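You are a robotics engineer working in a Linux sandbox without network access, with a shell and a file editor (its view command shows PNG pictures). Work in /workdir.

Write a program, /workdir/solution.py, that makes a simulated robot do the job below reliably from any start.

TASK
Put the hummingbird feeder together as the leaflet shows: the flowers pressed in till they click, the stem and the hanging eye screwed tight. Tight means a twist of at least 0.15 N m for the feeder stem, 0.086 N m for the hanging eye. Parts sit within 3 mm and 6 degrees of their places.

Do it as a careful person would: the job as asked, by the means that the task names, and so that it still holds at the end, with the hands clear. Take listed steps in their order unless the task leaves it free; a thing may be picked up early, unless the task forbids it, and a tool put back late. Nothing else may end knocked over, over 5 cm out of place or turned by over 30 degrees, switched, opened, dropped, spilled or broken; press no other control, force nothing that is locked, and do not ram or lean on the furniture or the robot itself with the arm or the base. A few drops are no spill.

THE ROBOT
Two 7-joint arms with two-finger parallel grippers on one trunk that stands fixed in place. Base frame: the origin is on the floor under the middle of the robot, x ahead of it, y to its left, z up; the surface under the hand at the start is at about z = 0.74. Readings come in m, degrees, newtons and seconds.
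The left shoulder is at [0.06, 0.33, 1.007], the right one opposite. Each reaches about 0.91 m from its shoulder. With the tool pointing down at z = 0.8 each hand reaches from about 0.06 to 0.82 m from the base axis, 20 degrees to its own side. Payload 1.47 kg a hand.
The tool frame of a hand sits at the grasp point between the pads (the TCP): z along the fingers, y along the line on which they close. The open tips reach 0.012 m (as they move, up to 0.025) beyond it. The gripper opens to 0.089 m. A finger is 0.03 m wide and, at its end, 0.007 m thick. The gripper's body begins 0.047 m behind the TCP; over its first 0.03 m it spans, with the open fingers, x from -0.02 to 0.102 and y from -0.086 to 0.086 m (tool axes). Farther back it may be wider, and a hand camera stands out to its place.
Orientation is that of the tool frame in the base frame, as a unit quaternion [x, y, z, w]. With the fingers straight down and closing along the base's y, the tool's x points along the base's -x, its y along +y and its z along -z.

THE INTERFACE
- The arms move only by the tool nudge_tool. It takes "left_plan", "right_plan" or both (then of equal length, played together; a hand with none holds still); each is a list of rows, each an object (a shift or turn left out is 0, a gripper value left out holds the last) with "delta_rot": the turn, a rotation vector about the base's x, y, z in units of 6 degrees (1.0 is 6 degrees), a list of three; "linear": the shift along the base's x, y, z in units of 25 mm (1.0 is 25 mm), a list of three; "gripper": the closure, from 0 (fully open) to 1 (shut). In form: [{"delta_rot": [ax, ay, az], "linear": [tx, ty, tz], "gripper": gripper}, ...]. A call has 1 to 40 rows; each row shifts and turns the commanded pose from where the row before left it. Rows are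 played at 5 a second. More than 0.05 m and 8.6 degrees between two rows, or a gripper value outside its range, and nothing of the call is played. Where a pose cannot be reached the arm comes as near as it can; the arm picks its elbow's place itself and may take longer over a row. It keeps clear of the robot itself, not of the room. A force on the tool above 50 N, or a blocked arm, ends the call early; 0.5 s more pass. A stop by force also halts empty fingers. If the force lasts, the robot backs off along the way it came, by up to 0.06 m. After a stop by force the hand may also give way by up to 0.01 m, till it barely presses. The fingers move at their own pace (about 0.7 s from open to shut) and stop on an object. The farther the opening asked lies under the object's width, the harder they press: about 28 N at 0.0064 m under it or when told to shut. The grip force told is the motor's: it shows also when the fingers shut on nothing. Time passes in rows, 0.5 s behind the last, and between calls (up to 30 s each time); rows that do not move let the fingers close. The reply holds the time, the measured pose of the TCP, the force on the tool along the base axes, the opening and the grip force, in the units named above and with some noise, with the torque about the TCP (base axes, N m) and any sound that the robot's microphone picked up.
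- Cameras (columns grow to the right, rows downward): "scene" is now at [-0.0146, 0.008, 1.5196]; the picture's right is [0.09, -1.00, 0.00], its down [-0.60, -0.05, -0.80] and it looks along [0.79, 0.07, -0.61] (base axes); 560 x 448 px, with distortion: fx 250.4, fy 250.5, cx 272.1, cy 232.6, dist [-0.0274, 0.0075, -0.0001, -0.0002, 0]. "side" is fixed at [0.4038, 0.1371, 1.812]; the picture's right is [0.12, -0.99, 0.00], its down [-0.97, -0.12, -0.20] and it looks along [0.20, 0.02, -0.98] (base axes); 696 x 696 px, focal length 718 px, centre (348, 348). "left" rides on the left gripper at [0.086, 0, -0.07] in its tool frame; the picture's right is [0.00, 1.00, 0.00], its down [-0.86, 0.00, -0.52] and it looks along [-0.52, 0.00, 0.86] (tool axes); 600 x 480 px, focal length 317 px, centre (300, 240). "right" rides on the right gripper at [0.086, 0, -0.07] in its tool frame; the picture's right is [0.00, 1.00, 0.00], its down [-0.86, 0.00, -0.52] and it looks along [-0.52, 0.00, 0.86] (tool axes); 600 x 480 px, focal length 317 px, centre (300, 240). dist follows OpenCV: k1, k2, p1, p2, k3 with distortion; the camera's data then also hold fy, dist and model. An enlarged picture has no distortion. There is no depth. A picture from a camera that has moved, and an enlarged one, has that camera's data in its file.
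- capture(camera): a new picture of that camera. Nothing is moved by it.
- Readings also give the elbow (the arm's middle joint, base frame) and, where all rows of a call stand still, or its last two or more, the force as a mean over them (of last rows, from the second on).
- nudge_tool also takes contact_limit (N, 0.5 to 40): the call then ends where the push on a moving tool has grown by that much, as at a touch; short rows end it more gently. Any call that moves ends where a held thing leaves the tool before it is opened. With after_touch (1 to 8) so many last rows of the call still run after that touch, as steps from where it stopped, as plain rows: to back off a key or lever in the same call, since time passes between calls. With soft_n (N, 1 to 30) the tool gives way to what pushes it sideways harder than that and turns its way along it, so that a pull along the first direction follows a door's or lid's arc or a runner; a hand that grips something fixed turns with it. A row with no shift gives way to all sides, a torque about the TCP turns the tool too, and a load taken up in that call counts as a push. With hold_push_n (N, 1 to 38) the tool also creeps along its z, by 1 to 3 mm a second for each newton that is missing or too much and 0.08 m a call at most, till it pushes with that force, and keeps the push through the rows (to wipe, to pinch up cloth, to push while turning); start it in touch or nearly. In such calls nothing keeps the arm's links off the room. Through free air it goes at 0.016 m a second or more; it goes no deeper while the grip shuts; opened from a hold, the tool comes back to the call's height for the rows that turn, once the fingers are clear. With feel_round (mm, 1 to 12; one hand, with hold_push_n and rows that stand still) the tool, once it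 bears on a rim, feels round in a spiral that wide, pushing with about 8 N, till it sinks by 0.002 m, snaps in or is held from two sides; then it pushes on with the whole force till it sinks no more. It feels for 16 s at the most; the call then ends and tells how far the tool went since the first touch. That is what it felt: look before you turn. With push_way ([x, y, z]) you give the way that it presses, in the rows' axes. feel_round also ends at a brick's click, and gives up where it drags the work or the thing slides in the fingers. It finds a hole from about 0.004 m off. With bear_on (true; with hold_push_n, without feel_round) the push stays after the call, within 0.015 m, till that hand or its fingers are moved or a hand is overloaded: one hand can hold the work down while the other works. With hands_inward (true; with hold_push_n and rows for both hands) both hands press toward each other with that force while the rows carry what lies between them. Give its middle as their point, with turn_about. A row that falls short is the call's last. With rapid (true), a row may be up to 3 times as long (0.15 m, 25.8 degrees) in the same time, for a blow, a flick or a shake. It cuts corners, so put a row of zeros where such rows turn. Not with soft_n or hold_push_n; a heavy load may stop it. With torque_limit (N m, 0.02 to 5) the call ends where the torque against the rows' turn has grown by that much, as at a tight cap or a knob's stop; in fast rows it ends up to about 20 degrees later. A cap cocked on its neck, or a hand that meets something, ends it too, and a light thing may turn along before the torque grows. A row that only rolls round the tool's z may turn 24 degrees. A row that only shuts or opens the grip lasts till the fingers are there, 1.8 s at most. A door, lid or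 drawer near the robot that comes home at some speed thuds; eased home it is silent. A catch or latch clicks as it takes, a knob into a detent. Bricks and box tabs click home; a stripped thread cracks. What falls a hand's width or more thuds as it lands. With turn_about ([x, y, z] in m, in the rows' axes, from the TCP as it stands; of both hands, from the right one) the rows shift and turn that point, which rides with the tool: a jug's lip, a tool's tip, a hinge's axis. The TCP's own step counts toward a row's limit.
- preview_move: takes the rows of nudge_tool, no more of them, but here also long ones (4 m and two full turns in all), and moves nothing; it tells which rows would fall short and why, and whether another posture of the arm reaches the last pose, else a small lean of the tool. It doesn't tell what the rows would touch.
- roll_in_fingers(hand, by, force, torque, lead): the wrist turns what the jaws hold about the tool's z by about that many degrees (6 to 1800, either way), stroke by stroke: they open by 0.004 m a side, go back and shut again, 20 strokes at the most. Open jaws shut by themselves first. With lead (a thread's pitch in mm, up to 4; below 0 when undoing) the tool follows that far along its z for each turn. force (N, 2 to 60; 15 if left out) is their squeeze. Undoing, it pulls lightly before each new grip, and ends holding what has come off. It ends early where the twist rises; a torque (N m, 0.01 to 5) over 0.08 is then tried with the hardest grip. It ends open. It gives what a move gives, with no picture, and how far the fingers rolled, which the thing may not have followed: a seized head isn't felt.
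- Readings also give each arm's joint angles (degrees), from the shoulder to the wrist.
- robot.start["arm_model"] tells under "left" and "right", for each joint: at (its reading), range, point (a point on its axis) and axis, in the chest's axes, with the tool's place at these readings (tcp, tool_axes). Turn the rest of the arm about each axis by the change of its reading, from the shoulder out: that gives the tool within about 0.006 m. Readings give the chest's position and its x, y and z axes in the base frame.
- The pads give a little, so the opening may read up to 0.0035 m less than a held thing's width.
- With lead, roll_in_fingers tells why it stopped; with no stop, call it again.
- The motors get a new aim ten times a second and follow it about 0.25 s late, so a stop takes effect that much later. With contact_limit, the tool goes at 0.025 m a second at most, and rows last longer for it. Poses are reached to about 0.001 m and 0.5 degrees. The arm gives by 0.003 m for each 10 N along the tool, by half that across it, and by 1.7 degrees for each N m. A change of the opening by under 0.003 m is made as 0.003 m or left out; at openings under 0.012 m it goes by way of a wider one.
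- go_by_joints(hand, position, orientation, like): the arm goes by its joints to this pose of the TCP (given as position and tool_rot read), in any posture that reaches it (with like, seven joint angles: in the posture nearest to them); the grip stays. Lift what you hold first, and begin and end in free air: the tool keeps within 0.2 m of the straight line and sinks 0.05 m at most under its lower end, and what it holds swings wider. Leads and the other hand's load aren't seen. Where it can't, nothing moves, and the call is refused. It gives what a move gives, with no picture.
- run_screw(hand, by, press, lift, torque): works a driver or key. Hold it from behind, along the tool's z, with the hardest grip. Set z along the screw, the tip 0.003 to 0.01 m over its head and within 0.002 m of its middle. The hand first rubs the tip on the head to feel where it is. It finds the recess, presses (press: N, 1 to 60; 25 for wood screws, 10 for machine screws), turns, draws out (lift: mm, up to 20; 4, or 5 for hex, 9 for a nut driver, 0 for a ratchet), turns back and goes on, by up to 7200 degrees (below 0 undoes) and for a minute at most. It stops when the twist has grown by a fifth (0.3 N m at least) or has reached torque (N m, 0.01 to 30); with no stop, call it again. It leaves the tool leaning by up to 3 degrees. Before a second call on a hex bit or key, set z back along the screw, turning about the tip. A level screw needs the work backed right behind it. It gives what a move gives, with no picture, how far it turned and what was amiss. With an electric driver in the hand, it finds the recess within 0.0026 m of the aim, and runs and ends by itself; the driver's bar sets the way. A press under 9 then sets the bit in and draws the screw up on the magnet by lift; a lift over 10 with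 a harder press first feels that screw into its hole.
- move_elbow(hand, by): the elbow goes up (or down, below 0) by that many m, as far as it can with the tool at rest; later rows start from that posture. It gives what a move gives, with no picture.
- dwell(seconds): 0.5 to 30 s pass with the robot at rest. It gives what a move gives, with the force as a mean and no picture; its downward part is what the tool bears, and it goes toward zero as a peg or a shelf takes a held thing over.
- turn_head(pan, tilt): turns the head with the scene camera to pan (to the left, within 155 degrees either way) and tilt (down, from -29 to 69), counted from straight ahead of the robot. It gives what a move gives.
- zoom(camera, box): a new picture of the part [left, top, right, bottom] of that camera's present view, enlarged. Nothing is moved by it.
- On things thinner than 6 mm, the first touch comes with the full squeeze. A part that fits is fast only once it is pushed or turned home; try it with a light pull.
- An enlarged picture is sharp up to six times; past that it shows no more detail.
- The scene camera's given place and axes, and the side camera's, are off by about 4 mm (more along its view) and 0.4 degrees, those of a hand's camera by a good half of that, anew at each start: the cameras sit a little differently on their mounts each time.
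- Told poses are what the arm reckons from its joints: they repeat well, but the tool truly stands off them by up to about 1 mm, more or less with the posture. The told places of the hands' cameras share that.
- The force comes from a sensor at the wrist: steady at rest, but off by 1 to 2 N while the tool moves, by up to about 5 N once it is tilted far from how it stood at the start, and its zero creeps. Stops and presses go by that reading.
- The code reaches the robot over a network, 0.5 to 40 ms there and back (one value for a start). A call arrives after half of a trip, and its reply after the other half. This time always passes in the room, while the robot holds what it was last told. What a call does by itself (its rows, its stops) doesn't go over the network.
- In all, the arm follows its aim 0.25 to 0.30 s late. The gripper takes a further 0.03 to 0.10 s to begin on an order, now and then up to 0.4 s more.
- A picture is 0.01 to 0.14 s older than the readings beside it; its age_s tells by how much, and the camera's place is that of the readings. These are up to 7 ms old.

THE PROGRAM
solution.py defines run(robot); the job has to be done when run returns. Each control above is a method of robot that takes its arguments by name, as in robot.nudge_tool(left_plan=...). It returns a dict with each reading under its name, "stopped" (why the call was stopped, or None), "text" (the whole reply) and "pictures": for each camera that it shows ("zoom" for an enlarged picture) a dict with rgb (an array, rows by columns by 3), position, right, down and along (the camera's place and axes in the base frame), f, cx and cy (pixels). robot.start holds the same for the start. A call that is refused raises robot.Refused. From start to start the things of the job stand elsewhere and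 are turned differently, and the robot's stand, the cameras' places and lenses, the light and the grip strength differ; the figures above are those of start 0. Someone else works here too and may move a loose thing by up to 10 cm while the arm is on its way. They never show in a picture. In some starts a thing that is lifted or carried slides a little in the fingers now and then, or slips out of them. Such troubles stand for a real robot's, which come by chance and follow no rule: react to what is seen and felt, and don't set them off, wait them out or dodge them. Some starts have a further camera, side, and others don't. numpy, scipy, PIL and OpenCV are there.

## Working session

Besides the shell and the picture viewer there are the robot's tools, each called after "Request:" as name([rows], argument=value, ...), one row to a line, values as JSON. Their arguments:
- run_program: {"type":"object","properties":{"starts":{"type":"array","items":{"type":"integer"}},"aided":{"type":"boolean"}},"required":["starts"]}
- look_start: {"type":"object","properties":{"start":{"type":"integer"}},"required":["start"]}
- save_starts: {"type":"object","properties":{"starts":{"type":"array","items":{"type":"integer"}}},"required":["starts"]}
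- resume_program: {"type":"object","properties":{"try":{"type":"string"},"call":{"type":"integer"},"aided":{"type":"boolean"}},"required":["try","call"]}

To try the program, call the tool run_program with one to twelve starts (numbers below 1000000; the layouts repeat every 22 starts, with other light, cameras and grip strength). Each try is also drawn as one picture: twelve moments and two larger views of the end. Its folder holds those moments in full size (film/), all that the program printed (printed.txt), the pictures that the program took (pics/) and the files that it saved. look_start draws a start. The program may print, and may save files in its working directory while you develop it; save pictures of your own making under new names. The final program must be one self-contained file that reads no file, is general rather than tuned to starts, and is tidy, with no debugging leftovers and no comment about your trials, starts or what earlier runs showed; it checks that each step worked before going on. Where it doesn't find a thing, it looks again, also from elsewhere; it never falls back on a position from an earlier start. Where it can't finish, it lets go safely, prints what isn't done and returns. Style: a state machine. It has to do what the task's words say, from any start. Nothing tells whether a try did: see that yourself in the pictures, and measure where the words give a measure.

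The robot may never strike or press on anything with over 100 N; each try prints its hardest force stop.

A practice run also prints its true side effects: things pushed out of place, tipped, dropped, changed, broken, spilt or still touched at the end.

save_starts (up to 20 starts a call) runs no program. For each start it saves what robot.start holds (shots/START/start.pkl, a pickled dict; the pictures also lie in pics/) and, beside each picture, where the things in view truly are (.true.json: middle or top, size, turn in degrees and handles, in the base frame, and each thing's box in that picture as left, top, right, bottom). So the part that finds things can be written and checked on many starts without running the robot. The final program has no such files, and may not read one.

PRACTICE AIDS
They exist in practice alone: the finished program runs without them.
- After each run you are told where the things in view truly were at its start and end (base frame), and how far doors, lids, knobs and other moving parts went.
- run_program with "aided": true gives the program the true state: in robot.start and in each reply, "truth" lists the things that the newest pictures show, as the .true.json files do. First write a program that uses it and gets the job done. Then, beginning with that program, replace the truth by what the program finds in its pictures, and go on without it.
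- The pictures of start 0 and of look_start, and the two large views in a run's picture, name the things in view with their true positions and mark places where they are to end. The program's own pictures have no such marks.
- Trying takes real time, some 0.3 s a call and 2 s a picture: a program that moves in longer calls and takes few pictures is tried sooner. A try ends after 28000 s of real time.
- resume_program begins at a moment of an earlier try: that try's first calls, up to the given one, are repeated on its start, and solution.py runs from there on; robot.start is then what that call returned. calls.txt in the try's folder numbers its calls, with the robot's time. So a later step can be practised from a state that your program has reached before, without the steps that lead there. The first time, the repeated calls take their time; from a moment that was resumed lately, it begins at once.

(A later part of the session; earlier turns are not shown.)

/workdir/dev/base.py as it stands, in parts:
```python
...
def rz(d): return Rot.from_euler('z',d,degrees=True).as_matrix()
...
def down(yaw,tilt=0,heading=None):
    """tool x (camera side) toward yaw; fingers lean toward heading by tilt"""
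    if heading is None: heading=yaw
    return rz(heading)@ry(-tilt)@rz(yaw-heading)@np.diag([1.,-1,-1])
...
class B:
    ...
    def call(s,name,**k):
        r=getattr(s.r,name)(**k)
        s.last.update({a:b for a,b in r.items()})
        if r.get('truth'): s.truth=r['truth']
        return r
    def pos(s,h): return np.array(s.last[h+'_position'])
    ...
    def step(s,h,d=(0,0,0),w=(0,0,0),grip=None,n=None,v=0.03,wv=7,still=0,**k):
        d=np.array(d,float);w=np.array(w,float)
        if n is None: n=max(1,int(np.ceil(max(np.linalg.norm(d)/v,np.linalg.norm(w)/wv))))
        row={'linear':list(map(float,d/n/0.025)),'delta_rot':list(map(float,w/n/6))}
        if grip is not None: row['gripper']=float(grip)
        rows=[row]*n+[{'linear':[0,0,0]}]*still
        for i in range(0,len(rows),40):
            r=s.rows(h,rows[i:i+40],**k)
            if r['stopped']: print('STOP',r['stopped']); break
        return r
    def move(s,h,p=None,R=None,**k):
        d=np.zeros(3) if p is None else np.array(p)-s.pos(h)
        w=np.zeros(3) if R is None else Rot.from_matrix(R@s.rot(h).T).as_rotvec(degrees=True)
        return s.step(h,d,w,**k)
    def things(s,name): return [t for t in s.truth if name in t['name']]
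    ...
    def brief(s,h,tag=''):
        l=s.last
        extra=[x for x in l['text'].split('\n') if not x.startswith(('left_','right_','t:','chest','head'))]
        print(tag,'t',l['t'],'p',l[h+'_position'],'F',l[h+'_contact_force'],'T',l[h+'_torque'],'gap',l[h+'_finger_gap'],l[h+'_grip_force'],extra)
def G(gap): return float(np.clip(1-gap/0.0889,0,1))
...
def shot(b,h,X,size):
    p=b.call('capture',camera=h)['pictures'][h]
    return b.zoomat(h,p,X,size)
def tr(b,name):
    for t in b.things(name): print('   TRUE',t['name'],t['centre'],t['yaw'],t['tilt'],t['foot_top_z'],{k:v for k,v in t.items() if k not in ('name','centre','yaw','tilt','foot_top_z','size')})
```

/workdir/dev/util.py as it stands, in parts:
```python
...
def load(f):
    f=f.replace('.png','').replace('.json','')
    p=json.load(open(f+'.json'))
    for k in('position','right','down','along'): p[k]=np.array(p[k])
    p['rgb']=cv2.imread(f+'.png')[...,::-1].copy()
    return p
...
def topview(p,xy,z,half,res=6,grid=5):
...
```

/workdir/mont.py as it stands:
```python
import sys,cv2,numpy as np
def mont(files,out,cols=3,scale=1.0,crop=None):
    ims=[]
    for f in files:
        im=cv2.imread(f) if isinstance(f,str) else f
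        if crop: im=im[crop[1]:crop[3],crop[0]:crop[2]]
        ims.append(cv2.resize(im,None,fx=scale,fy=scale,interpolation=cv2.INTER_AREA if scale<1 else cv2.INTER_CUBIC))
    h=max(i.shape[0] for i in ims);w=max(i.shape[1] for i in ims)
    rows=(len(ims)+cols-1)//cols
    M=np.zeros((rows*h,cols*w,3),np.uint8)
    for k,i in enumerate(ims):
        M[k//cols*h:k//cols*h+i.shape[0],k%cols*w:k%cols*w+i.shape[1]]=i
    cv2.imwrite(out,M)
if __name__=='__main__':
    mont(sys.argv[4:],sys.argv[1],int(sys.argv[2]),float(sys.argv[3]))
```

```bash
cd /workdir; cut -c1-600 $(ls -d runs/* | tail -1)/printed.txt | head -48
```

```text
arrive [-1.2 -0.6 -1.2] [-0.01 -0.16  0.14]
dwell [-1.  -0.6 -0.3] [-0.01 -0.16  0.14]
dwell [-1.  -0.6 -0.4] [-0.01 -0.16  0.14]
dwell [-1.  -0.6 -0.3] [-0.01 -0.16  0.14]
dwell [-1.  -0.6 -0.3] [-0.01 -0.16  0.14]
zero row [-1.  -0.6 -0.3] [-0.01 -0.16  0.14]
zero row [-1.  -0.6 -0.4] [-0.01 -0.16  0.14]
zero row [-1.  -0.6 -0.3] [-0.01 -0.16  0.14]
[0.0005, 0, 0] [-0.5 -0.5 -0.4] [-0.01 -0.16  0.14]
   dwell [-0.6 -0.4 -0.4] [-0.01 -0.16  0.14]
   dwell [-0.6 -0.4 -0.4] [-0.01 -0.16  0.14]
[0.0005, 0, 0] [-1.1 -0.4 -0.4] [-0.01 -0.16  0.14]
   dwell [-1.1 -0.4 -0.4] [-0.01 -0.16  0.14]
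   dwell [-1.1 -0.4 -0.4] [-0.01 -0.16  0.14]
[-0.001, 0, 0] [-0.1 -0.4 -0.4] [-0.01 -0.16  0.14]
   dwell [-0.1 -0.4 -0.4] [-0.01 -0.16  0.14]
   dwell [-0.1 -0.4 -0.4] [-0.01 -0.16  0.14]
[0, 0.0003, 0] [-0.1 -0.7 -0.4] [-0.01 -0.16  0.14]
   dwell [-0.1 -0.7 -0.4] [-0.01 -0.16  0.14]
   dwell [-0.1 -0.7 -0.4] [-0.01 -0.16  0.14]
[0, 0.0003, 0] [-0.1 -1.  -0.4] [-0.01 -0.16  0.14]
   dwell [-0.1 -1.  -0.4] [-0.01 -0.16  0.14]
   dwell [-0.1 -1.  -0.4] [-0.01 -0.16  0.14]
[0, -0.0006, 0] [-0.1 -0.4 -0.4] [-0.01 -0.16  0.14]
   dwell [-0.1 -0.4 -0.4] [-0.01 -0.16  0.14]
   dwell [-0.1 -0.4 -0.4] [-0.01 -0.16  0.14]
[0, 0.05, 0] [-0.4 -1.  -0.5] [ 0.06 -0.25  0.14]
   dwell [-0.6 -0.9 -0.2] [-0.01 -0.16  0.14]
   dwell [-0.6 -0.9 -0.2] [-0.01 -0.16  0.14]
[0, -0.05, 0] [-1.  -0.7 -0.9] [-0.01 -0.16  0.14]
   dwell [-0.8 -0.5 -0.8] [-0.01 -0.16  0.14]
   dwell [-0.8 -0.5 -0.8] [-0.01 -0.16  0.14]
[0, 0, 0.05] [-0.9 -0.7 -0.7] [-0.01 -0.16  0.14]
   dwell [-0.9 -0.5 -0.7] [-0.01 -0.16  0.14]
   dwell [-0.9 -0.5 -0.7] [-0.01 -0.16  0.14]
[0, 0, -0.05] [-0.1 -0.2 -0.4] [-0.01 -0.16  0.14]
   dwell [-0.4 -0.6 -0.4] [-0.01 -0.16  0.14]
   dwell [-0.4 -0.6 -0.4] [-0.01 -0.16  0.14]
[-0.05, 0, 0] [-0.8 -1.7 -0.2] [0.   0.   0.23]
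   dwell [-0.6 -1.2 -0.2] [-0.01 -0.16  0.14]
   dwell [-0.6 -1.2 -0.2] [-0.01 -0.16  0.14]
[0.05, 0, 0] [-0.4 -0.4 -0.7] [-0.03 -0.32  0.14]
   dwell [-0.7 -0.6 -0.8] [-0.01 -0.16  0.14]
   dwell [-0.7 -0.5 -0.8] [-0.01 -0.16  0.14]
{'stopped': None, 'text': 'left hand would fall short: row 1 (row 1: the arm is stretched; short by 0.159 m and 0.0 degrees; no clear posture reaches the last pose from here)', 'left hand would fall short': 'row 1 (row 1: the arm is stretched; short by 0.159 m and 0.0 degrees; no clear posture reaches the last pose from here)', 'truth': [{'name': 'feeder basin', 'centre': [0.651, 0.167, 0.778], 'size': [0.17, 0.17, 0.077], 'yaw': -84.0, 'tilt': 0, 'foot_top_z': [0.74, 0.817]}, {'name': 'feeder cover', 'centre': [0.633, 0.433, 0.755], 'size': [0.219, 0.219, 0.03], 'yaw': -81.0, 'tilt': 0, 'foot
{'stopped': None, 'text': 'every row is in reach', 'every row is in reach': '', 'truth': [{'name': 'feeder basin', 'centre': [0.651, 0.167, 0.778], 'size': [0.17, 0.17, 0.077], 'yaw': -84.0, 'tilt': 0, 'foot_top_z': [0.74, 0.817]}, {'name': 'feeder cover', 'centre': [0.633, 0.433, 0.755], 'size': [0.219, 0.219, 0.03], 'yaw': -81.0, 'tilt': 0, 'foot_top_z': [0.74, 0.77]}, {'name': 'ant moat', 'centre': [0.756, -0.095, 0.753], 'size': [0.056, 0.056, 0.026], 'yaw': -93.0, 'tilt': 0, 'foot_top_z': [0.74, 0.766]}, {'name': 'moat seal', 'centre': [0.745, -0.177, 0.744], 'size': [0.02, 0.02, 0.008], 
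t: 70.7
left_position: [0.7733, 0.4323, 0.8296]
```

```bash
cd /workdir; cat > t.py <<'E'
from dev.util import *
d='runs/005_start1/pics/'
p=load(d+'002_left')
im=topview(p,(.633,.433),0.7455,115,4,0)
a=im.astype(float); m=(a[...,2]-a[...,1]>60)
n,l,s,c=cv2.connectedComponentsWithStats(cv2.morphologyEx((~m).astype(np.uint8),cv2.MORPH_OPEN,np.ones((5,5))))
P=np.array([[-(c[i][1]/4-115),-(c[i][0]/4-115),np.sqrt(s[i][4]/np.pi)/2] for i in range(n) if 300<s[i][4]<3000]);P=P[np.abs(np.hypot(P[:,0],P[:,1])-55)<10];c=P[:,:2].mean(0)
print(c);print(np.c_[np.hypot(*(P[:,:2]-c).T),np.degrees(np.arctan2(*(P[:,:2]-c).T[::-1])),P[:,2]])
cv2.imwrite('v/a.png',topview(p,(.633+c[0]/1000,.433+c[1]/1000),0.7455,115,4,10))
E
python3 t.py
```

```text
[ 1.47621603 -2.79801147]
[[  56.73133559  -21.05264283    8.51907589]
 [  56.96849427   38.93668383    9.18867223]
 [  56.83196902  -81.13226183    8.86693532]
 [  56.90475755   98.87873866    9.51625781]
 [  56.90254439 -140.91375992    9.62848661]
 [  56.84727386  158.98830165    9.58707357]]
```

View /workdir/v/a.png

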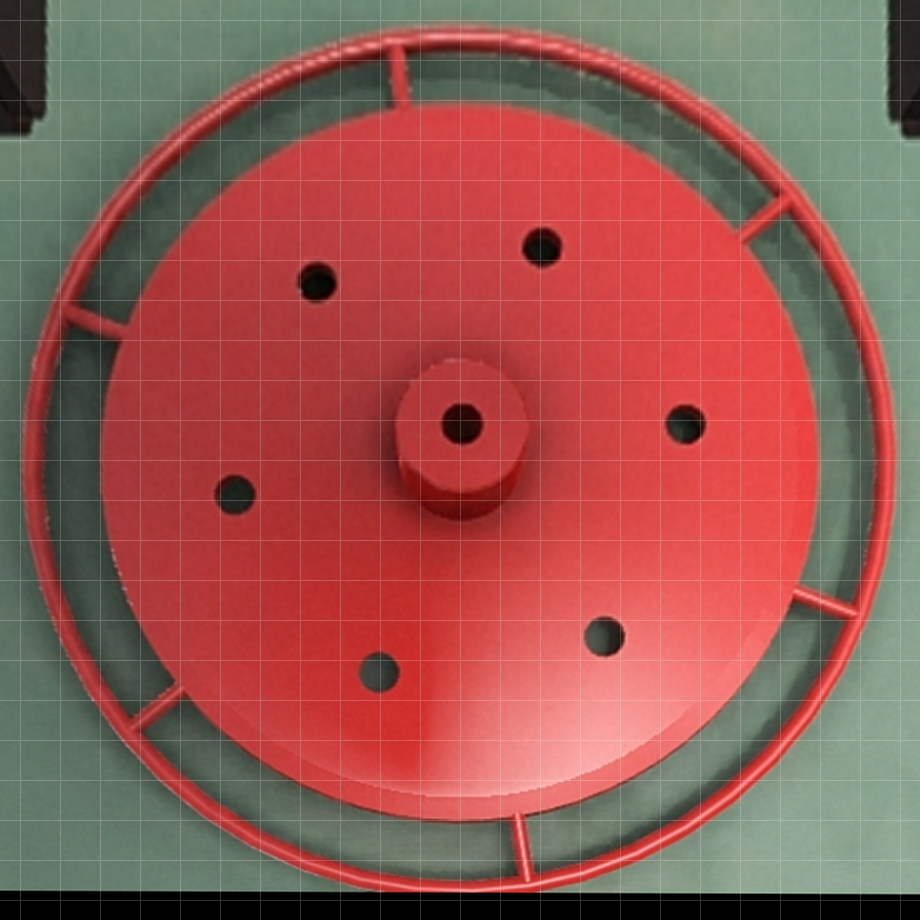

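```bash
cd /workdir; cat >> dev/base.py <<'E'
def fine(b,h,p,R,n=2):
    b.move(h,p,R,still=2)
    for i in range(4):
        e=p-b.pos(h)
        if np.abs(e).max()<.0005: break
        b.step(h,e*.7,still=2)
    print('  err mm',np.round((b.pos(h)-p)*1000,1),i)
E
cat > dev/e3.py <<'E'
def run(robot):
    b=B(robot); T={t['name']:t for t in b.truth}; fl=b.things('feeder flower'); h='left'; R=down(260)
    c=np.array(T['feeder cover']['centre']); ba=np.array(T['feeder basin']['centre'])
    b.move(h,[c[0],c[1],0.83],R,grip=G(.05))
    fine(b,h,np.array([c[0],c[1],0.755+.0246]),R,3)
    b.step(h,grip=1); b.brief(h,'grip')
    b.step(h,[0,0,.09],v=.015,still=3); b.brief(h,'lift')
    fine(b,h,np.array([ba[0],ba[1],b.pos(h)[2]]),R,3)
    shot(b,h,b.pos(h)-[0,0,.02],.06); tr(b,'cover')
    b.step(h,[0,0,-.07],v=.004,contact_limit=4); b.brief(h,'down')
    b.step(h,still=3); b.brief(h,'rest')
    shot(b,h,b.pos(h)-[0,0,.02],.06); tr(b,'cover'); tr(b,'basin')
    b.step(h,grip=G(.045)); b.step(h,[0,0,.06])
    shot(b,h,ba,.18); tr(b,'cover'); tr(b,'basin')
    yaw=b.things('cover')[0]['yaw']; c=np.array(b.things('cover')[0]['centre'])
    b.move('right',[0.45,-0.17,0.85],down(180+50,59,50))
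    b.move(h,None,down(0)); R=down(60)
    for k in range(2):
        f=np.array(fl[k]['centre'])
        b.move(h,[f[0],f[1],0.87],R,grip=G(.045))
        fine(b,h,np.array([f[0],f[1],0.7615+.0246]),R)
        b.step(h,grip=1); b.brief(h,'grip')
        b.step(h,[0,0,.08],v=.015,still=3); b.brief(h,'lift')
        p=c+rz(yaw-60*k)@[.056,0,0]
        b.move(h,[p[0],p[1],.866],R)
        fine(b,h,np.array([p[0],p[1],.84]),R)
        shot(b,h,b.pos(h)-[0,0,.03],.06); shot(b,'right',b.pos(h)-[0,0,.03],.06)
        b.step(h,[0,0,-.03],v=.002,contact_limit=3); b.brief(h,'down')
        b.step(h,still=2); b.brief(h,'rest')
        if k==0:
            for i in range(10):
                b.step(h,[0,0,-.0015],still=2); b.brief(h,'push')
                if b.last[h+'_contact_force'][2]>30: break
        else:
            b.step(h,n=12,hold_push_n=25); b.brief(h,'push')
        shot(b,'right',b.pos(h)-[0,0,.03],.06); tr(b,'cover')
        b.step(h,[0,0,.005]); b.brief(h,'ease')
        b.step(h,grip=G(.04)); b.step(h,[0,0,.06])
        shot(b,'right',[p[0],p[1],.8],.06); shot(b,h,ba,.18); tr(b,'feeder flower')
E
cat dev/base.py dev/e3.py > solution.py
```

```text
(no output)
```

Request:
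run_program(starts=[1], aided=true)

```text
start 1: the program ran to its end; ended at 81 s after 74 calls; force stops 0; side effects: none; picture: runs/008_start1/film.png
truly, at the start (base frame, m): feeder basin middle [0.651, 0.167, 0.778], turned -84.0 degrees; feeder cover middle [0.633, 0.433, 0.755], turned -81.0 degrees; ant moat middle [0.756, -0.095, 0.753], turned -93.0 degrees; moat seal middle [0.745, -0.177, 0.744], turned -88.0 degrees; feeder flower middle [0.603, 0.018, 0.757], turned -87.0 degrees; feeder flower middle [0.606, -0.046, 0.757], turned -87.0 degrees; feeder flower middle [0.609, -0.11, 0.757], turned -87.0 degrees; feeder flower middle [0.667, 0.021, 0.757], turned -87.0 degrees; feeder flower middle [0.67, -0.043, 0.757], turned -87.0 degrees; feeder flower middle [0.673, -0.107, 0.757], turned -87.0 degrees; feeder stem middle [0.795, -0.016, 0.791], turned -99.0 degrees; hanging eye middle [0.856, -0.172, 0.764], turned -86.0 degrees; flower block middle [0.638, -0.044, 0.749], turned -87.0 degrees
truly, at the end (base frame, m): feeder basin middle [0.652, 0.166, 0.778], turned -83.0 degrees; feeder cover middle [0.653, 0.166, 0.789], turned -80.0 degrees; ant moat middle [0.756, -0.095, 0.753], turned -93.0 degrees; moat seal middle [0.745, -0.177, 0.744], turned -88.0 degrees; feeder flower middle [0.663, 0.111, 0.785], turned -88.0 degrees; feeder flower middle [0.61, 0.13, 0.785], turned -87.0 degrees; feeder flower middle [0.609, -0.11, 0.757], turned -87.0 degrees; feeder flower middle [0.667, 0.021, 0.757], turned -87.0 degrees; feeder flower middle [0.67, -0.043, 0.757], turned -87.0 degrees; feeder flower middle [0.673, -0.107, 0.757], turned -87.0 degrees; feeder stem middle [0.795, -0.016, 0.791], turned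 -99.0 degrees; hanging eye middle [0.856, -0.172, 0.764], turned -86.0 degrees; flower block middle [0.638, -0.044, 0.749], turned -87.0 degrees; feeder leaflet middle [0.97, 0.123, 0.873], turned -95.0 degrees
53, 0.166, 0.789] -79.0 0 [0.774, 0.804] {}
ease t 57.8 p [0.6631, 0.1106, 0.8142] F [-4.0, 0.3, 13.3] T [0.06, 0.2, 0.02] gap 0.0296 27.9 ["left joints allow a turn about the tool's z of: [270.0, -120.0]"]
   TRUE feeder flower [0.663, 0.11, 0.785] -87.0 0 [0.774, 0.796] {}
   TRUE feeder flower [0.606, -0.046, 0.757] -87.0 0 [0.746, 0.768] {}
   TRUE feeder flower [0.609, -0.11, 0.757] -87.0 0 [0.746, 0.768] {}
   TRUE feeder flower [0.667, 0.021, 0.757] -87.0 0 [0.746, 0.768] {}
   TRUE feeder flower [0.67, -0.043, 0.757] -87.0 0 [0.746, 0.768] {}
   TRUE feeder flower [0.673, -0.107, 0.757] -87.0 0 [0.746, 0.768] {}
  err mm [-0.3  0.1  0.1] 0
grip t 64.7 p [0.6058, -0.0458, 0.7864] F [0.1, -0.3, -0.3] T [0.03, 0.02, -0.01] gap 0.0296 27.7 ["left joints allow a turn about the tool's z of: [280.0, -110.0]"]
lift t 67.0 p [0.6054, -0.0464, 0.8662] F [0.0, 0.0, -0.4] T [0.0, 0.01, -0.01] gap 0.0296 28.0 ["left joints allow a turn about the tool's z of: [270.0, -100.0]"]
  err mm [-0.1  0.1 -0.2] 0
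STOP stopped in row 14 (left hand): the force on the tool changed by as much as was asked; the commanded pose now lies on the row's line, as far along as the tool got
down t 73.3 p [0.6086, 0.1299, 0.8157] F [0.2, -0.3, 0.2] T [0.02, 0.04, 0.0] gap 0.0296 27.3 ["left joints allow a turn about the tool's z of: [290.0, -130.0]", "stopped in row 14 (left hand): the force on the tool changed by as much as was asked; the commanded pose now lies on the row's line, as far along as the tool got"]
rest t 74.5 p [0.6086, 0.1298, 0.8157] F [0.2, -0.1, 0.0] T [0.01, 0.02, 0.0] gap 0.0296 28.3 ["left joints allow a turn about the tool's z of: [290.0, -130.0]"]
push t 77.5 p [0.6103, 0.1299, 0.8146] F [-9.9, 0.5, 25.1] T [0.09, 0.39, 0.03] gap 0.0296 28.5 ["left joints allow a turn about the tool's z of: [290.0, -130.0]", 'heard: snap']
   TRUE feeder cover [0.653, 0.166, 0.789] -80.0 0 [0.774, 0.804] {}
ease t 78.2 p [0.6103, 0.13, 0.8146] F [-2.2, -0.4, 14.0] T [0.07, 0.22, 0.02] gap 0.0296 27.8 ["left joints allow a turn about the tool's z of: [290.0, -130.0]"]
   TRUE feeder flower [0.663, 0.111, 0.785] -88.0 0 [0.774, 0.796] {}
   TRUE feeder flower [0.61, 0.13, 0.785] -87.0 0 [0.774, 0.796] {}
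   TRUE feeder flower [0.609, -0.11, 0.757] -87.0 0 [0.746, 0.768] {}
   TRUE feeder flower [0.667, 0.021, 0.757] -87.0 0 [0.746, 0.768] {}
   TRUE feeder flower [0.67, -0.043, 0.757] -87.0 0 [0.746, 0.768] {}
   TRUE feeder flower [0.673, -0.107, 0.757] -87.0 0 [0.746, 0.768] {}
```

```bash
cd /workdir; d=$(ls -d runs/* | tail -1); grep -v "flower \[.*0.757" $d/printed.txt | sed 's/"left joints allow[^"]*"//' | cut -c1-300 | head -50; python3 mont.py v/a.png 4 0.6 $d/pics/*zoom.png
```

```text
  err mm [0.1 0.7 0.7] 3
grip t 12.3 p [0.6331, 0.4337, 0.7803] F [0.1, 0.0, -0.1] T [0.0, -0.02, 0.0] gap 0.0284 27.9 []
lift t 14.7 p [0.6328, 0.4334, 0.8697] F [0.0, 0.1, -1.0] T [-0.01, 0.01, 0.0] gap 0.0284 27.7 []
  err mm [-0.2 -0.3 -0.1] 0
   TRUE feeder cover [0.651, 0.166, 0.844] -81.0 0 [0.828, 0.86] {}
STOP stopped in row 17 (left hand): the force on the tool changed by as much as was asked; the commanded pose now lies on the row's line, as far along as the tool got
down t 21.3 p [0.6515, 0.167, 0.814] F [0.3, 0.3, 0.0] T [-0.04, 0.08, -0.01] gap 0.0281 27.2 [, "stopped in row 17 (left hand): the force on the tool changed by as much as was asked; the commanded pose now lies on the row's line, as far along as the tool got"]
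rest t 22.7 p [0.6516, 0.1669, 0.814] F [-0.3, 0.3, 0.3] T [-0.04, 0.12, -0.01] gap 0.0281 27.7 []
   TRUE feeder cover [0.652, 0.166, 0.789] -80.0 0 [0.774, 0.804] {}
   TRUE feeder basin [0.651, 0.167, 0.778] -83.0 0 [0.74, 0.817] {}
   TRUE feeder cover [0.652, 0.166, 0.789] -80.0 0 [0.774, 0.804] {}
   TRUE feeder basin [0.651, 0.167, 0.778] -83.0 0 [0.74, 0.817] {}
  err mm [-0.5  0.1 -0.1] 0
grip t 35.9 p [0.6025, 0.0182, 0.7862] F [0.0, 0.1, -0.4] T [-0.02, 0.01, 0.01] gap 0.0296 27.9 []
lift t 38.3 p [0.6026, 0.0181, 0.8659] F [0.1, -0.1, -0.3] T [0.01, 0.03, 0.0] gap 0.0296 27.6 []
  err mm [ 0.1 -0.2 -0.2] 0
STOP stopped in row 14 (left hand): the force on the tool changed by as much as was asked; the commanded pose now lies on the row's line, as far along as the tool got
down t 44.4 p [0.6619, 0.1108, 0.8155] F [0.1, 0.0, 0.3] T [0.01, 0.01, 0.0] gap 0.0296 27.9 [, "stopped in row 14 (left hand): the force on the tool changed by as much as was asked; the commanded pose now lies on the row's line, as far along as the tool got"]
rest t 45.5 p [0.6618, 0.1107, 0.8155] F [-0.1, -0.1, 0.0] T [0.02, -0.01, 0.01] gap 0.0296 28.3 []
push t 46.7 p [0.6621, 0.1106, 0.8154] F [-1.0, 0.1, 3.0] T [0.03, 0.02, 0.0] gap 0.0296 28.1 []
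push t 47.8 p [0.662, 0.1105, 0.8154] F [-0.2, 0.2, 4.2] T [0.01, 0.03, -0.01] gap 0.0296 27.8 []
push t 49.0 p [0.6627, 0.1104, 0.8154] F [-1.8, 0.2, 5.8] T [0.04, 0.04, 0.0] gap 0.0296 27.8 []
push t 50.1 p [0.6628, 0.1104, 0.8153] F [-2.3, 0.7, 8.6] T [0.03, 0.08, 0.0] gap 0.0296 27.8 []
push t 51.3 p [0.6629, 0.1103, 0.8152] F [-3.2, 0.9, 9.9] T [0.02, 0.09, 0.0] gap 0.0296 27.6 []
push t 52.4 p [0.6626, 0.1107, 0.8142] F [-3.9, 1.0, 11.9] T [0.07, 0.18, 0.01] gap 0.0296 28.2 [, 'heard: snap']
push t 53.6 p [0.6627, 0.1107, 0.8142] F [-4.8, 1.2, 13.4] T [0.08, 0.21, 0.02] gap 0.0296 28.3 []
push t 54.7 p [0.6627, 0.1107, 0.8142] F [-6.4, 1.7, 16.6] T [0.04, 0.27, 0.02] gap 0.0296 27.7 []
push t 55.9 p [0.6628, 0.1106, 0.8142] F [-7.2, 1.9, 18.2] T [0.07, 0.29, 0.03] gap 0.0296 27.9 []
push t 57.0 p [0.6631, 0.1105, 0.8142] F [-8.4, 2.1, 20.8] T [0.08, 0.32, 0.03] gap 0.0296 28.0 []
   TRUE feeder cover [0.653, 0.166, 0.789] -79.0 0 [0.774, 0.804] {}
ease t 57.8 p [0.6631, 0.1106, 0.8142] F [-4.0, 0.3, 13.3] T [0.06, 0.2, 0.02] gap 0.0296 27.9 []
   TRUE feeder flower [0.663, 0.11, 0.785] -87.0 0 [0.774, 0.796] {}
  err mm [-0.3  0.1  0.1] 0
grip t 64.7 p [0.6058, -0.0458, 0.7864] F [0.1, -0.3, -0.3] T [0.03, 0.02, -0.01] gap 0.0296 27.7 []
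lift t 67.0 p [0.6054, -0.0464, 0.8662] F [0.0, 0.0, -0.4] T [0.0, 0.01, -0.01] gap 0.0296 28.0 []
  err mm [-0.1  0.1 -0.2] 0
STOP stopped in row 14 (left hand): the force on the tool changed by as much as was asked; the commanded pose now lies on the row's line, as far along as the tool got
down t 73.3 p [0.6086, 0.1299, 0.8157] F [0.2, -0.3, 0.2] T [0.02, 0.04, 0.0] gap 0.0296 27.3 [, "stopped in row 14 (left hand): the force on the tool changed by as much as was asked; the commanded pose now lies on the row's line, as far along as the tool got"]
rest t 74.5 p [0.6086, 0.1298, 0.8157] F [0.2, -0.1, 0.0] T [0.01, 0.02, 0.0] gap 0.0296 28.3 []
push t 77.5 p [0.6103, 0.1299, 0.8146] F [-9.9, 0.5, 25.1] T [0.09, 0.39, 0.03] gap 0.0296 28.5 [, 'heard: snap']
   TRUE feeder cover [0.653, 0.166, 0.789] -80.0 0 [0.774, 0.804] {}
ease t 78.2 p [0.6103, 0.13, 0.8146] F [-2.2, -0.4, 14.0] T [0.07, 0.22, 0.02] gap 0.0296 27.8 []
   TRUE feeder flower [0.663, 0.111, 0.785] -88.0 0 [0.774, 0.796] {}
   TRUE feeder flower [0.61, 0.13, 0.785] -87.0 0 [0.774, 0.796] {}
```

View /workdir/v/a.png

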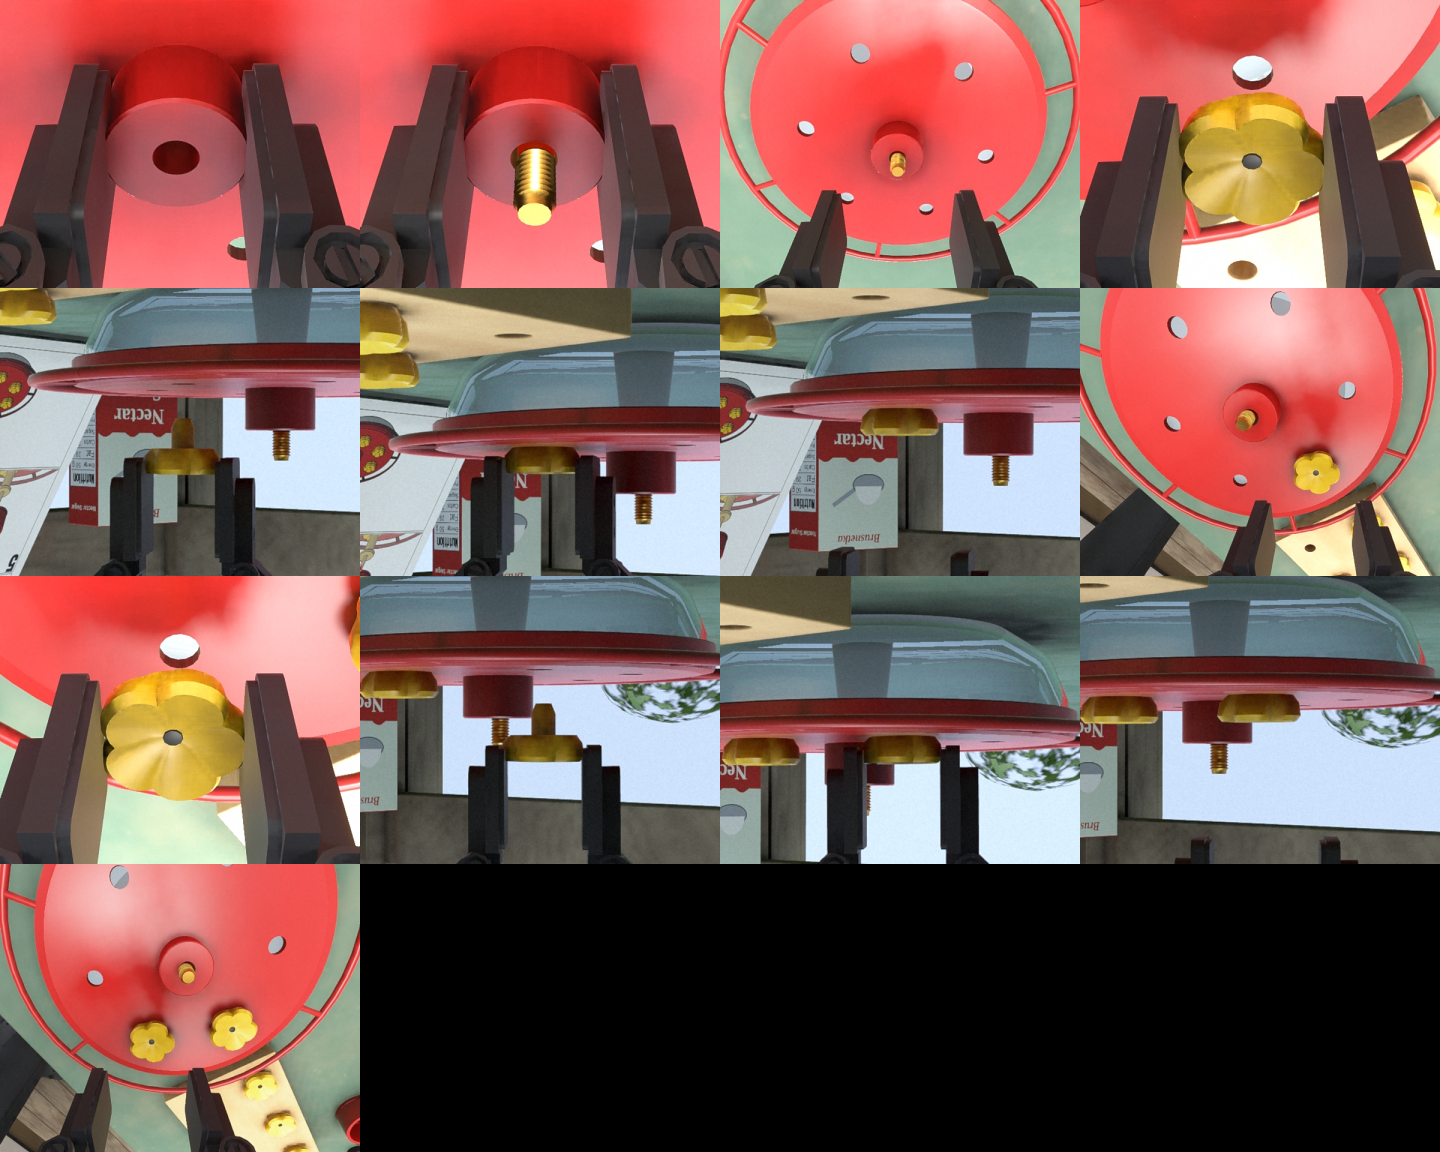

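```bash
cd /workdir; sed -i "s/if not x.startswith(('left_','right_','t:','chest','head'))/if not x.startswith(('left_','right_','t:','chest','head ','left joints','right joints'))/; s/print('STOP',r\['stopped'\]); break/break/" dev/base.py
cat > dev/e4.py <<'E'
def run(robot):
    b=B(robot); h='left'
    st=np.array([0.795,-0.016,0]); ba=np.array([0.652,0.166,0])
    b.move('right',[0.42,-0.2,0.88],down(180+50,59,50))
    R=down(-25,30)
    b.move(h,[.68,.04,.92],R,grip=G(.05))
    p=st+[0,0,.74+.0575]-R[:,2]*.010
    b.move(h,p-R[:,2]*.08,R); fine(b,h,p,R); b.brief(h)
    b.step(h,grip=1); b.brief(h,'grip'); shot(b,h,p,.1)
    b.step(h,[-.01,0,.08],v=.015); shot(b,h,b.pos(h),.1); tr(b,'stem')
    s2=np.array([.53,.06,0]); p=p-st+s2
    b.move(h,p+[0,0,.08],R);b.move(h,p+[0,0,.01],R)
    b.step(h,[0,0,-.02],v=.002,contact_limit=2); b.brief(h,'down')
    b.step(h,grip=G(.05)); b.step(h,[0,0,.08]); R=down(60)
    b.move(h,s2+[0,0,.89],R); shot(b,h,s2+[0,0,.79],.1); tr(b,'stem')
    s2[:2]=b.things('stem')[0]['centre'][:2]
    fine(b,h,s2+[0,0,.81],R); b.step(h,grip=1); b.brief(h,'grip')
    b.step(h,[0,0,.095],v=.015); fine(b,h,ba+[0,0,.90],R); shot(b,h,b.pos(h)-[0,0,.02],.1); shot(b,'right',ba+[0,0,.84],.12); tr(b,'stem')
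    b.step(h,[0,0,-.03],v=.002,contact_limit=3); b.brief(h,'down'); shot(b,'right',ba+[0,0,.84],.12); tr(b,'stem')
    for i in range(8):
        b.call('roll_in_fingers',hand=h,by=540,lead=1.5,torque=0.2); b.brief(h,'roll'); shot(b,'right',ba+[0,0,.84],.12); tr(b,'stem'); tr(b,'basin')
        if 'twist' in b.last['text']: break
E
cat dev/base.py dev/e4.py > solution.py; tail -2 runs/008_start1/calls.txt
```

```text
73 80.6 s capture
74 80.6 s zoom
```

Request:
resume_program(try="runs/008_start1", call=74, aided=true)

```text
start 1: the program ran to its end; ended at 410 s after 55 calls; force stops 0; side effects: none; picture: runs/009_start1/film.png
truly, at the start (base frame, m): feeder basin middle [0.651, 0.167, 0.778], turned -84.0 degrees; feeder cover middle [0.633, 0.433, 0.755], turned -81.0 degrees; ant moat middle [0.756, -0.095, 0.753], turned -93.0 degrees; moat seal middle [0.745, -0.177, 0.744], turned -88.0 degrees; feeder flower middle [0.603, 0.018, 0.757], turned -87.0 degrees; feeder flower middle [0.606, -0.046, 0.757], turned -87.0 degrees; feeder flower middle [0.609, -0.11, 0.757], turned -87.0 degrees; feeder flower middle [0.667, 0.021, 0.757], turned -87.0 degrees; feeder flower middle [0.67, -0.043, 0.757], turned -87.0 degrees; feeder flower middle [0.673, -0.107, 0.757], turned -87.0 degrees; feeder stem middle [0.795, -0.016, 0.791], turned -99.0 degrees; hanging eye middle [0.856, -0.172, 0.764], turned -86.0 degrees; flower block middle [0.638, -0.044, 0.749], turned -87.0 degrees
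truly, at the end (base frame, m): feeder basin middle [0.647, 0.167, 0.778], turned -39.0 degrees; feeder cover middle [0.648, 0.167, 0.789], turned -36.0 degrees; ant moat middle [0.756, -0.095, 0.753], turned -93.0 degrees; moat seal middle [0.745, -0.177, 0.744], turned -88.0 degrees; feeder flower middle [0.693, 0.134, 0.785], turned -44.0 degrees; feeder flower middle [0.642, 0.111, 0.785], turned -43.0 degrees; feeder flower middle [0.609, -0.11, 0.757], turned -87.0 degrees; feeder flower middle [0.667, 0.021, 0.757], turned -87.0 degrees; feeder flower middle [0.67, -0.043, 0.757], turned -87.0 degrees; feeder flower middle [0.673, -0.107, 0.757], turned -87.0 degrees; feeder stem middle [0.647, 0.167, 0.855], turned -60.0 degrees; hanging eye middle [0.856, -0.172, 0.764], turned -86.0 degrees; flower block middle [0.638, -0.044, 0.749], turned -87.0 degrees; feeder leaflet middle [0.97, 0.123, 0.873], turned -95.0 degrees
own t 113.9 p [0.652, 0.1662, 0.878] F [0.5, -0.3, -2.6] T [0.03, -0.06, 0.0] gap 0.0235 27.8 ["stopped in row 13 (left hand): the force on the tool changed by as much as was asked; the commanded pose now lies on the row's line, as far along as the tool got"]
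   TRUE feeder stem [0.652, 0.166, 0.859] -100.0 0 [0.808, 0.91] {}
roll t 143.5 p [0.6515, 0.1666, 0.8759] F [0.5, -0.2, -0.2] T [0.02, 0.07, 0.0] gap 0.0357 0.0 ['fingers rolled: 540.0', 'strokes: 4']
   TRUE feeder stem [0.653, 0.168, 0.857] 80.0 0 [0.806, 0.908] {}
   TRUE feeder basin [0.653, 0.168, 0.778] -131.0 0 [0.74, 0.817] {}
roll t 181.2 p [0.6513, 0.1666, 0.8748] F [0.3, -0.2, -0.3] T [0.02, 0.05, -0.01] gap 0.0357 0.0 ['fingers rolled: 540.0', 'strokes: 4']
   TRUE feeder stem [0.652, 0.167, 0.855] -100.0 0 [0.804, 0.906] {}
   TRUE feeder basin [0.652, 0.167, 0.778] -137.0 0 [0.74, 0.817] {}
roll t 218.0 p [0.6521, 0.1679, 0.8722] F [0.4, -0.4, -0.2] T [0.04, 0.07, -0.01] gap 0.0357 0.1 ['fingers rolled: 540.0', 'strokes: 4']
   TRUE feeder stem [0.653, 0.17, 0.855] 97.0 0 [0.804, 0.906] {}
   TRUE feeder basin [0.653, 0.17, 0.778] 116.0 0 [0.74, 0.817] {}
roll t 256.0 p [0.6511, 0.1691, 0.8706] F [0.6, -0.4, -0.5] T [0.05, 0.1, -0.01] gap 0.0357 0.0 ['fingers rolled: 540.0', 'strokes: 4']
   TRUE feeder stem [0.652, 0.169, 0.855] -75.0 0 [0.804, 0.906] {}
   TRUE feeder basin [0.652, 0.169, 0.778] -54.0 0 [0.74, 0.817] {}
roll t 294.0 p [0.6503, 0.1695, 0.8705] F [0.4, -0.2, -0.2] T [0.03, 0.06, -0.01] gap 0.0357 0.0 ['fingers rolled: 540.0', 'strokes: 4']
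   TRUE feeder stem [0.652, 0.172, 0.855] 109.0 0 [0.804, 0.906] {}
   TRUE feeder basin [0.652, 0.172, 0.778] 130.0 0 [0.74, 0.817] {}
roll t 332.8 p [0.6495, 0.168, 0.8703] F [0.7, 0.0, 0.0] T [0.01, 0.12, -0.02] gap 0.0357 0.0 ['fingers rolled: 540.0', 'strokes: 4']
   TRUE feeder stem [0.649, 0.167, 0.855] -64.0 0 [0.804, 0.906] {}
   TRUE feeder basin [0.649, 0.167, 0.778] -43.0 0 [0.74, 0.817] {}
roll t 371.3 p [0.6492, 0.169, 0.8695] F [0.5, -0.1, 0.0] T [0.01, 0.08, -0.01] gap 0.0357 0.1 ['fingers rolled: 540.0', 'strokes: 4']
   TRUE feeder stem [0.651, 0.172, 0.855] 119.0 0 [0.804, 0.906] {}
   TRUE feeder basin [0.651, 0.172, 0.778] 141.0 0 [0.74, 0.817] {}
roll t 410.5 p [0.6474, 0.168, 0.8696] F [0.6, 0.2, 0.1] T [-0.01, 0.1, -0.02] gap 0.0357 0.1 ['fingers rolled: 540.0', 'strokes: 4']
   TRUE feeder stem [0.647, 0.167, 0.855] -60.0 0 [0.804, 0.906] {}
   TRUE feeder basin [0.647, 0.167, 0.778] -39.0 0 [0.74, 0.817] {}
```

```bash
cd /workdir; d=$(ls -d runs/* | tail -1); cut -c1-500 $d/printed.txt | head -50; python3 mont.py v/a.png 4 0.6 $d/pics/*zoom.png
```

```text
  err mm [-0.2  0.1  0.1] 1
 t 88.9 p [0.7903, -0.0138, 0.8063] F [0.5, 0.2, 0.0] T [-0.03, 0.07, -0.03] gap 0.0505 0.1 []
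grip t 90.1 p [0.7903, -0.014, 0.8064] F [0.4, -0.1, 0.3] T [-0.04, 0.05, -0.04] gap 0.0235 27.8 []
   TRUE feeder stem [0.785, -0.015, 0.87] -99.0 1 [0.819, 0.922] {}
down t 97.5 p [0.5258, 0.0624, 0.8067] F [0.4, 0.1, -0.3] T [0.0, 0.02, -0.02] gap 0.0235 27.9 ["stopped in row 7 (left hand): the force on the tool changed by as much as was asked; the commanded pose now lies on the row's line, as far along as the tool got"]
   TRUE feeder stem [0.53, 0.06, 0.791] -100.0 0 [0.74, 0.842] {}
  err mm [-0.2  0.4  0.2] 0
grip t 105.6 p [0.5299, 0.0604, 0.8103] F [0.4, -0.5, -0.2] T [0.04, 0.01, -0.01] gap 0.0235 28.1 []
  err mm [-0.1 -0.1 -0.2] 1
   TRUE feeder stem [0.652, 0.166, 0.881] -100.0 0 [0.829, 0.932] {}
down t 113.9 p [0.652, 0.1662, 0.878] F [0.5, -0.3, -2.6] T [0.03, -0.06, 0.0] gap 0.0235 27.8 ["stopped in row 13 (left hand): the force on the tool changed by as much as was asked; the commanded pose now lies on the row's line, as far along as the tool got"]
   TRUE feeder stem [0.652, 0.166, 0.859] -100.0 0 [0.808, 0.91] {}
roll t 143.5 p [0.6515, 0.1666, 0.8759] F [0.5, -0.2, -0.2] T [0.02, 0.07, 0.0] gap 0.0357 0.0 ['fingers rolled: 540.0', 'strokes: 4']
   TRUE feeder stem [0.653, 0.168, 0.857] 80.0 0 [0.806, 0.908] {}
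   TRUE feeder basin [0.653, 0.168, 0.778] -131.0 0 [0.74, 0.817] {}
roll t 181.2 p [0.6513, 0.1666, 0.8748] F [0.3, -0.2, -0.3] T [0.02, 0.05, -0.01] gap 0.0357 0.0 ['fingers rolled: 540.0', 'strokes: 4']
   TRUE feeder stem [0.652, 0.167, 0.855] -100.0 0 [0.804, 0.906] {}
   TRUE feeder basin [0.652, 0.167, 0.778] -137.0 0 [0.74, 0.817] {}
roll t 218.0 p [0.6521, 0.1679, 0.8722] F [0.4, -0.4, -0.2] T [0.04, 0.07, -0.01] gap 0.0357 0.1 ['fingers rolled: 540.0', 'strokes: 4']
   TRUE feeder stem [0.653, 0.17, 0.855] 97.0 0 [0.804, 0.906] {}
   TRUE feeder basin [0.653, 0.17, 0.778] 116.0 0 [0.74, 0.817] {}
roll t 256.0 p [0.6511, 0.1691, 0.8706] F [0.6, -0.4, -0.5] T [0.05, 0.1, -0.01] gap 0.0357 0.0 ['fingers rolled: 540.0', 'strokes: 4']
   TRUE feeder stem [0.652, 0.169, 0.855] -75.0 0 [0.804, 0.906] {}
   TRUE feeder basin [0.652, 0.169, 0.778] -54.0 0 [0.74, 0.817] {}
roll t 294.0 p [0.6503, 0.1695, 0.8705] F [0.4, -0.2, -0.2] T [0.03, 0.06, -0.01] gap 0.0357 0.0 ['fingers rolled: 540.0', 'strokes: 4']
   TRUE feeder stem [0.652, 0.172, 0.855] 109.0 0 [0.804, 0.906] {}
   TRUE feeder basin [0.652, 0.172, 0.778] 130.0 0 [0.74, 0.817] {}
roll t 332.8 p [0.6495, 0.168, 0.8703] F [0.7, 0.0, 0.0] T [0.01, 0.12, -0.02] gap 0.0357 0.0 ['fingers rolled: 540.0', 'strokes: 4']
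   TRUE feeder stem [0.649, 0.167, 0.855] -64.0 0 [0.804, 0.906] {}
   TRUE feeder basin [0.649, 0.167, 0.778] -43.0 0 [0.74, 0.817] {}
roll t 371.3 p [0.6492, 0.169, 0.8695] F [0.5, -0.1, 0.0] T [0.01, 0.08, -0.01] gap 0.0357 0.1 ['fingers rolled: 540.0', 'strokes: 4']
   TRUE feeder stem [0.651, 0.172, 0.855] 119.0 0 [0.804, 0.906] {}
   TRUE feeder basin [0.651, 0.172, 0.778] 141.0 0 [0.74, 0.817] {}
roll t 410.5 p [0.6474, 0.168, 0.8696] F [0.6, 0.2, 0.1] T [-0.01, 0.1, -0.02] gap 0.0357 0.1 ['fingers rolled: 540.0', 'strokes: 4']
   TRUE feeder stem [0.647, 0.167, 0.855] -60.0 0 [0.804, 0.906] {}
   TRUE feeder basin [0.647, 0.167, 0.778] -39.0 0 [0.74, 0.817] {}
```

View /workdir/v/a.png

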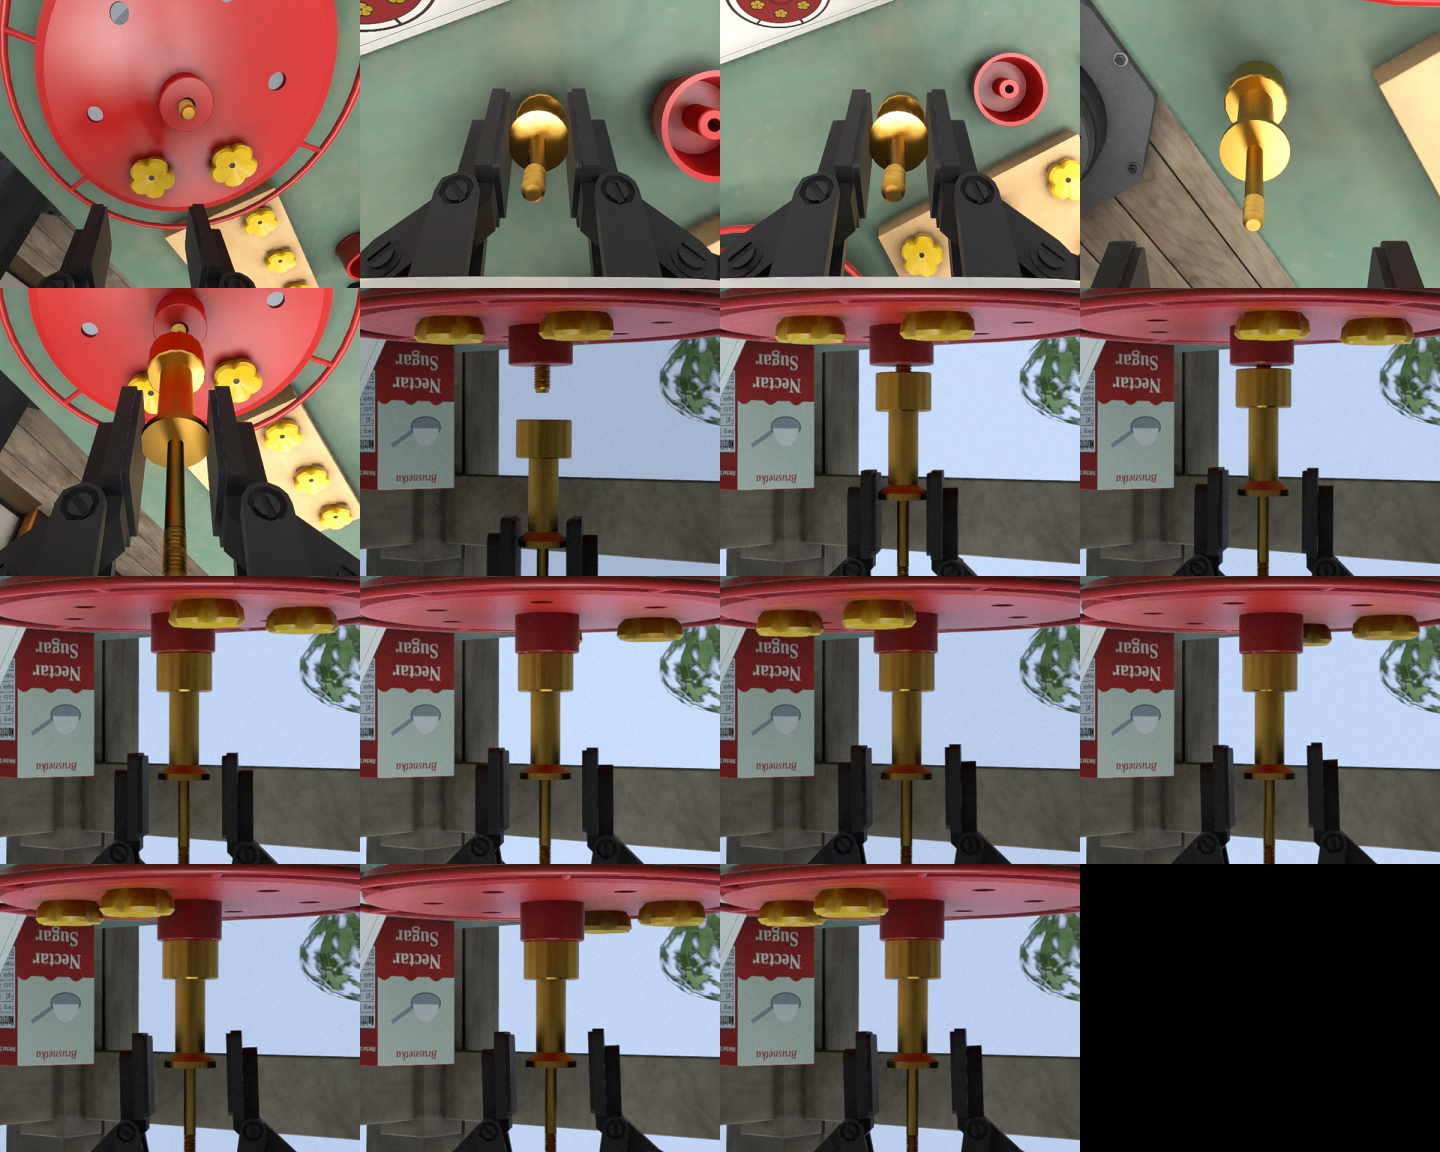

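```bash
cd /workdir; grep -n -m1 -B4 roll runs/009_start1/calls.txt
cat > dev/e5.py <<'E'
def ang(b):
    b.call('capture',camera='side')
    s=b.things('stem')[0];ba=b.things('basin')[0];c=b.things('cover')[0]
    print('    stem',s['centre'],s['yaw'],'basin',ba['centre'][:2],ba['yaw'],'cover',c['yaw'],'rel',(s['yaw']-ba['yaw'])%360)
def run(robot):
    b=B(robot); h='left'
    b.step(h,w=[0,0,-100],wv=10,hold_push_n=4); b.brief(h,'turn'); ang(b)
    b.step(h,w=[0,0,-150],wv=20,hold_push_n=4,torque_limit=.08); b.brief(h,'turn'); ang(b)
    for i in range(6):
        b.step(h,[0,0,.002]); b.brief(h,'ease')
        b.step(h,grip=G(.036)); b.step(h,w=[0,0,270],wv=23); b.brief(h,'back'); b.step(h,grip=1)
        b.step(h,n=5,hold_push_n=5)
        r=b.step(h,w=[0,0,-270],wv=10,hold_push_n=5,torque_limit=.06); b.brief(h,'turn'); ang(b)
        if r['stopped']: break
    b.step(h,[0,0,.002]); b.step(h,grip=G(.036)); b.step(h,w=[0,0,30],wv=23); b.brief(h,'back'); b.step(h,grip=1)
    b.step(h,n=8,hold_push_n=15); b.brief(h,'press')
    for i in range(14):
        r=b.step(h,w=[0,0,-6],wv=2,still=3); b.brief(h,'turn'); 
        print([b.call('dwell',seconds=.5)['left_torque'][2] for k in range(5)]); ang(b)
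E
cat dev/base.py dev/e5.py > solution.py
```

```text
102-102 110.9 s zoom
103-103 113.9 s nudge_tool
104-104 113.9 s capture
105-105 114.0 s zoom
106:106 143.5 s roll_in_fingers
```

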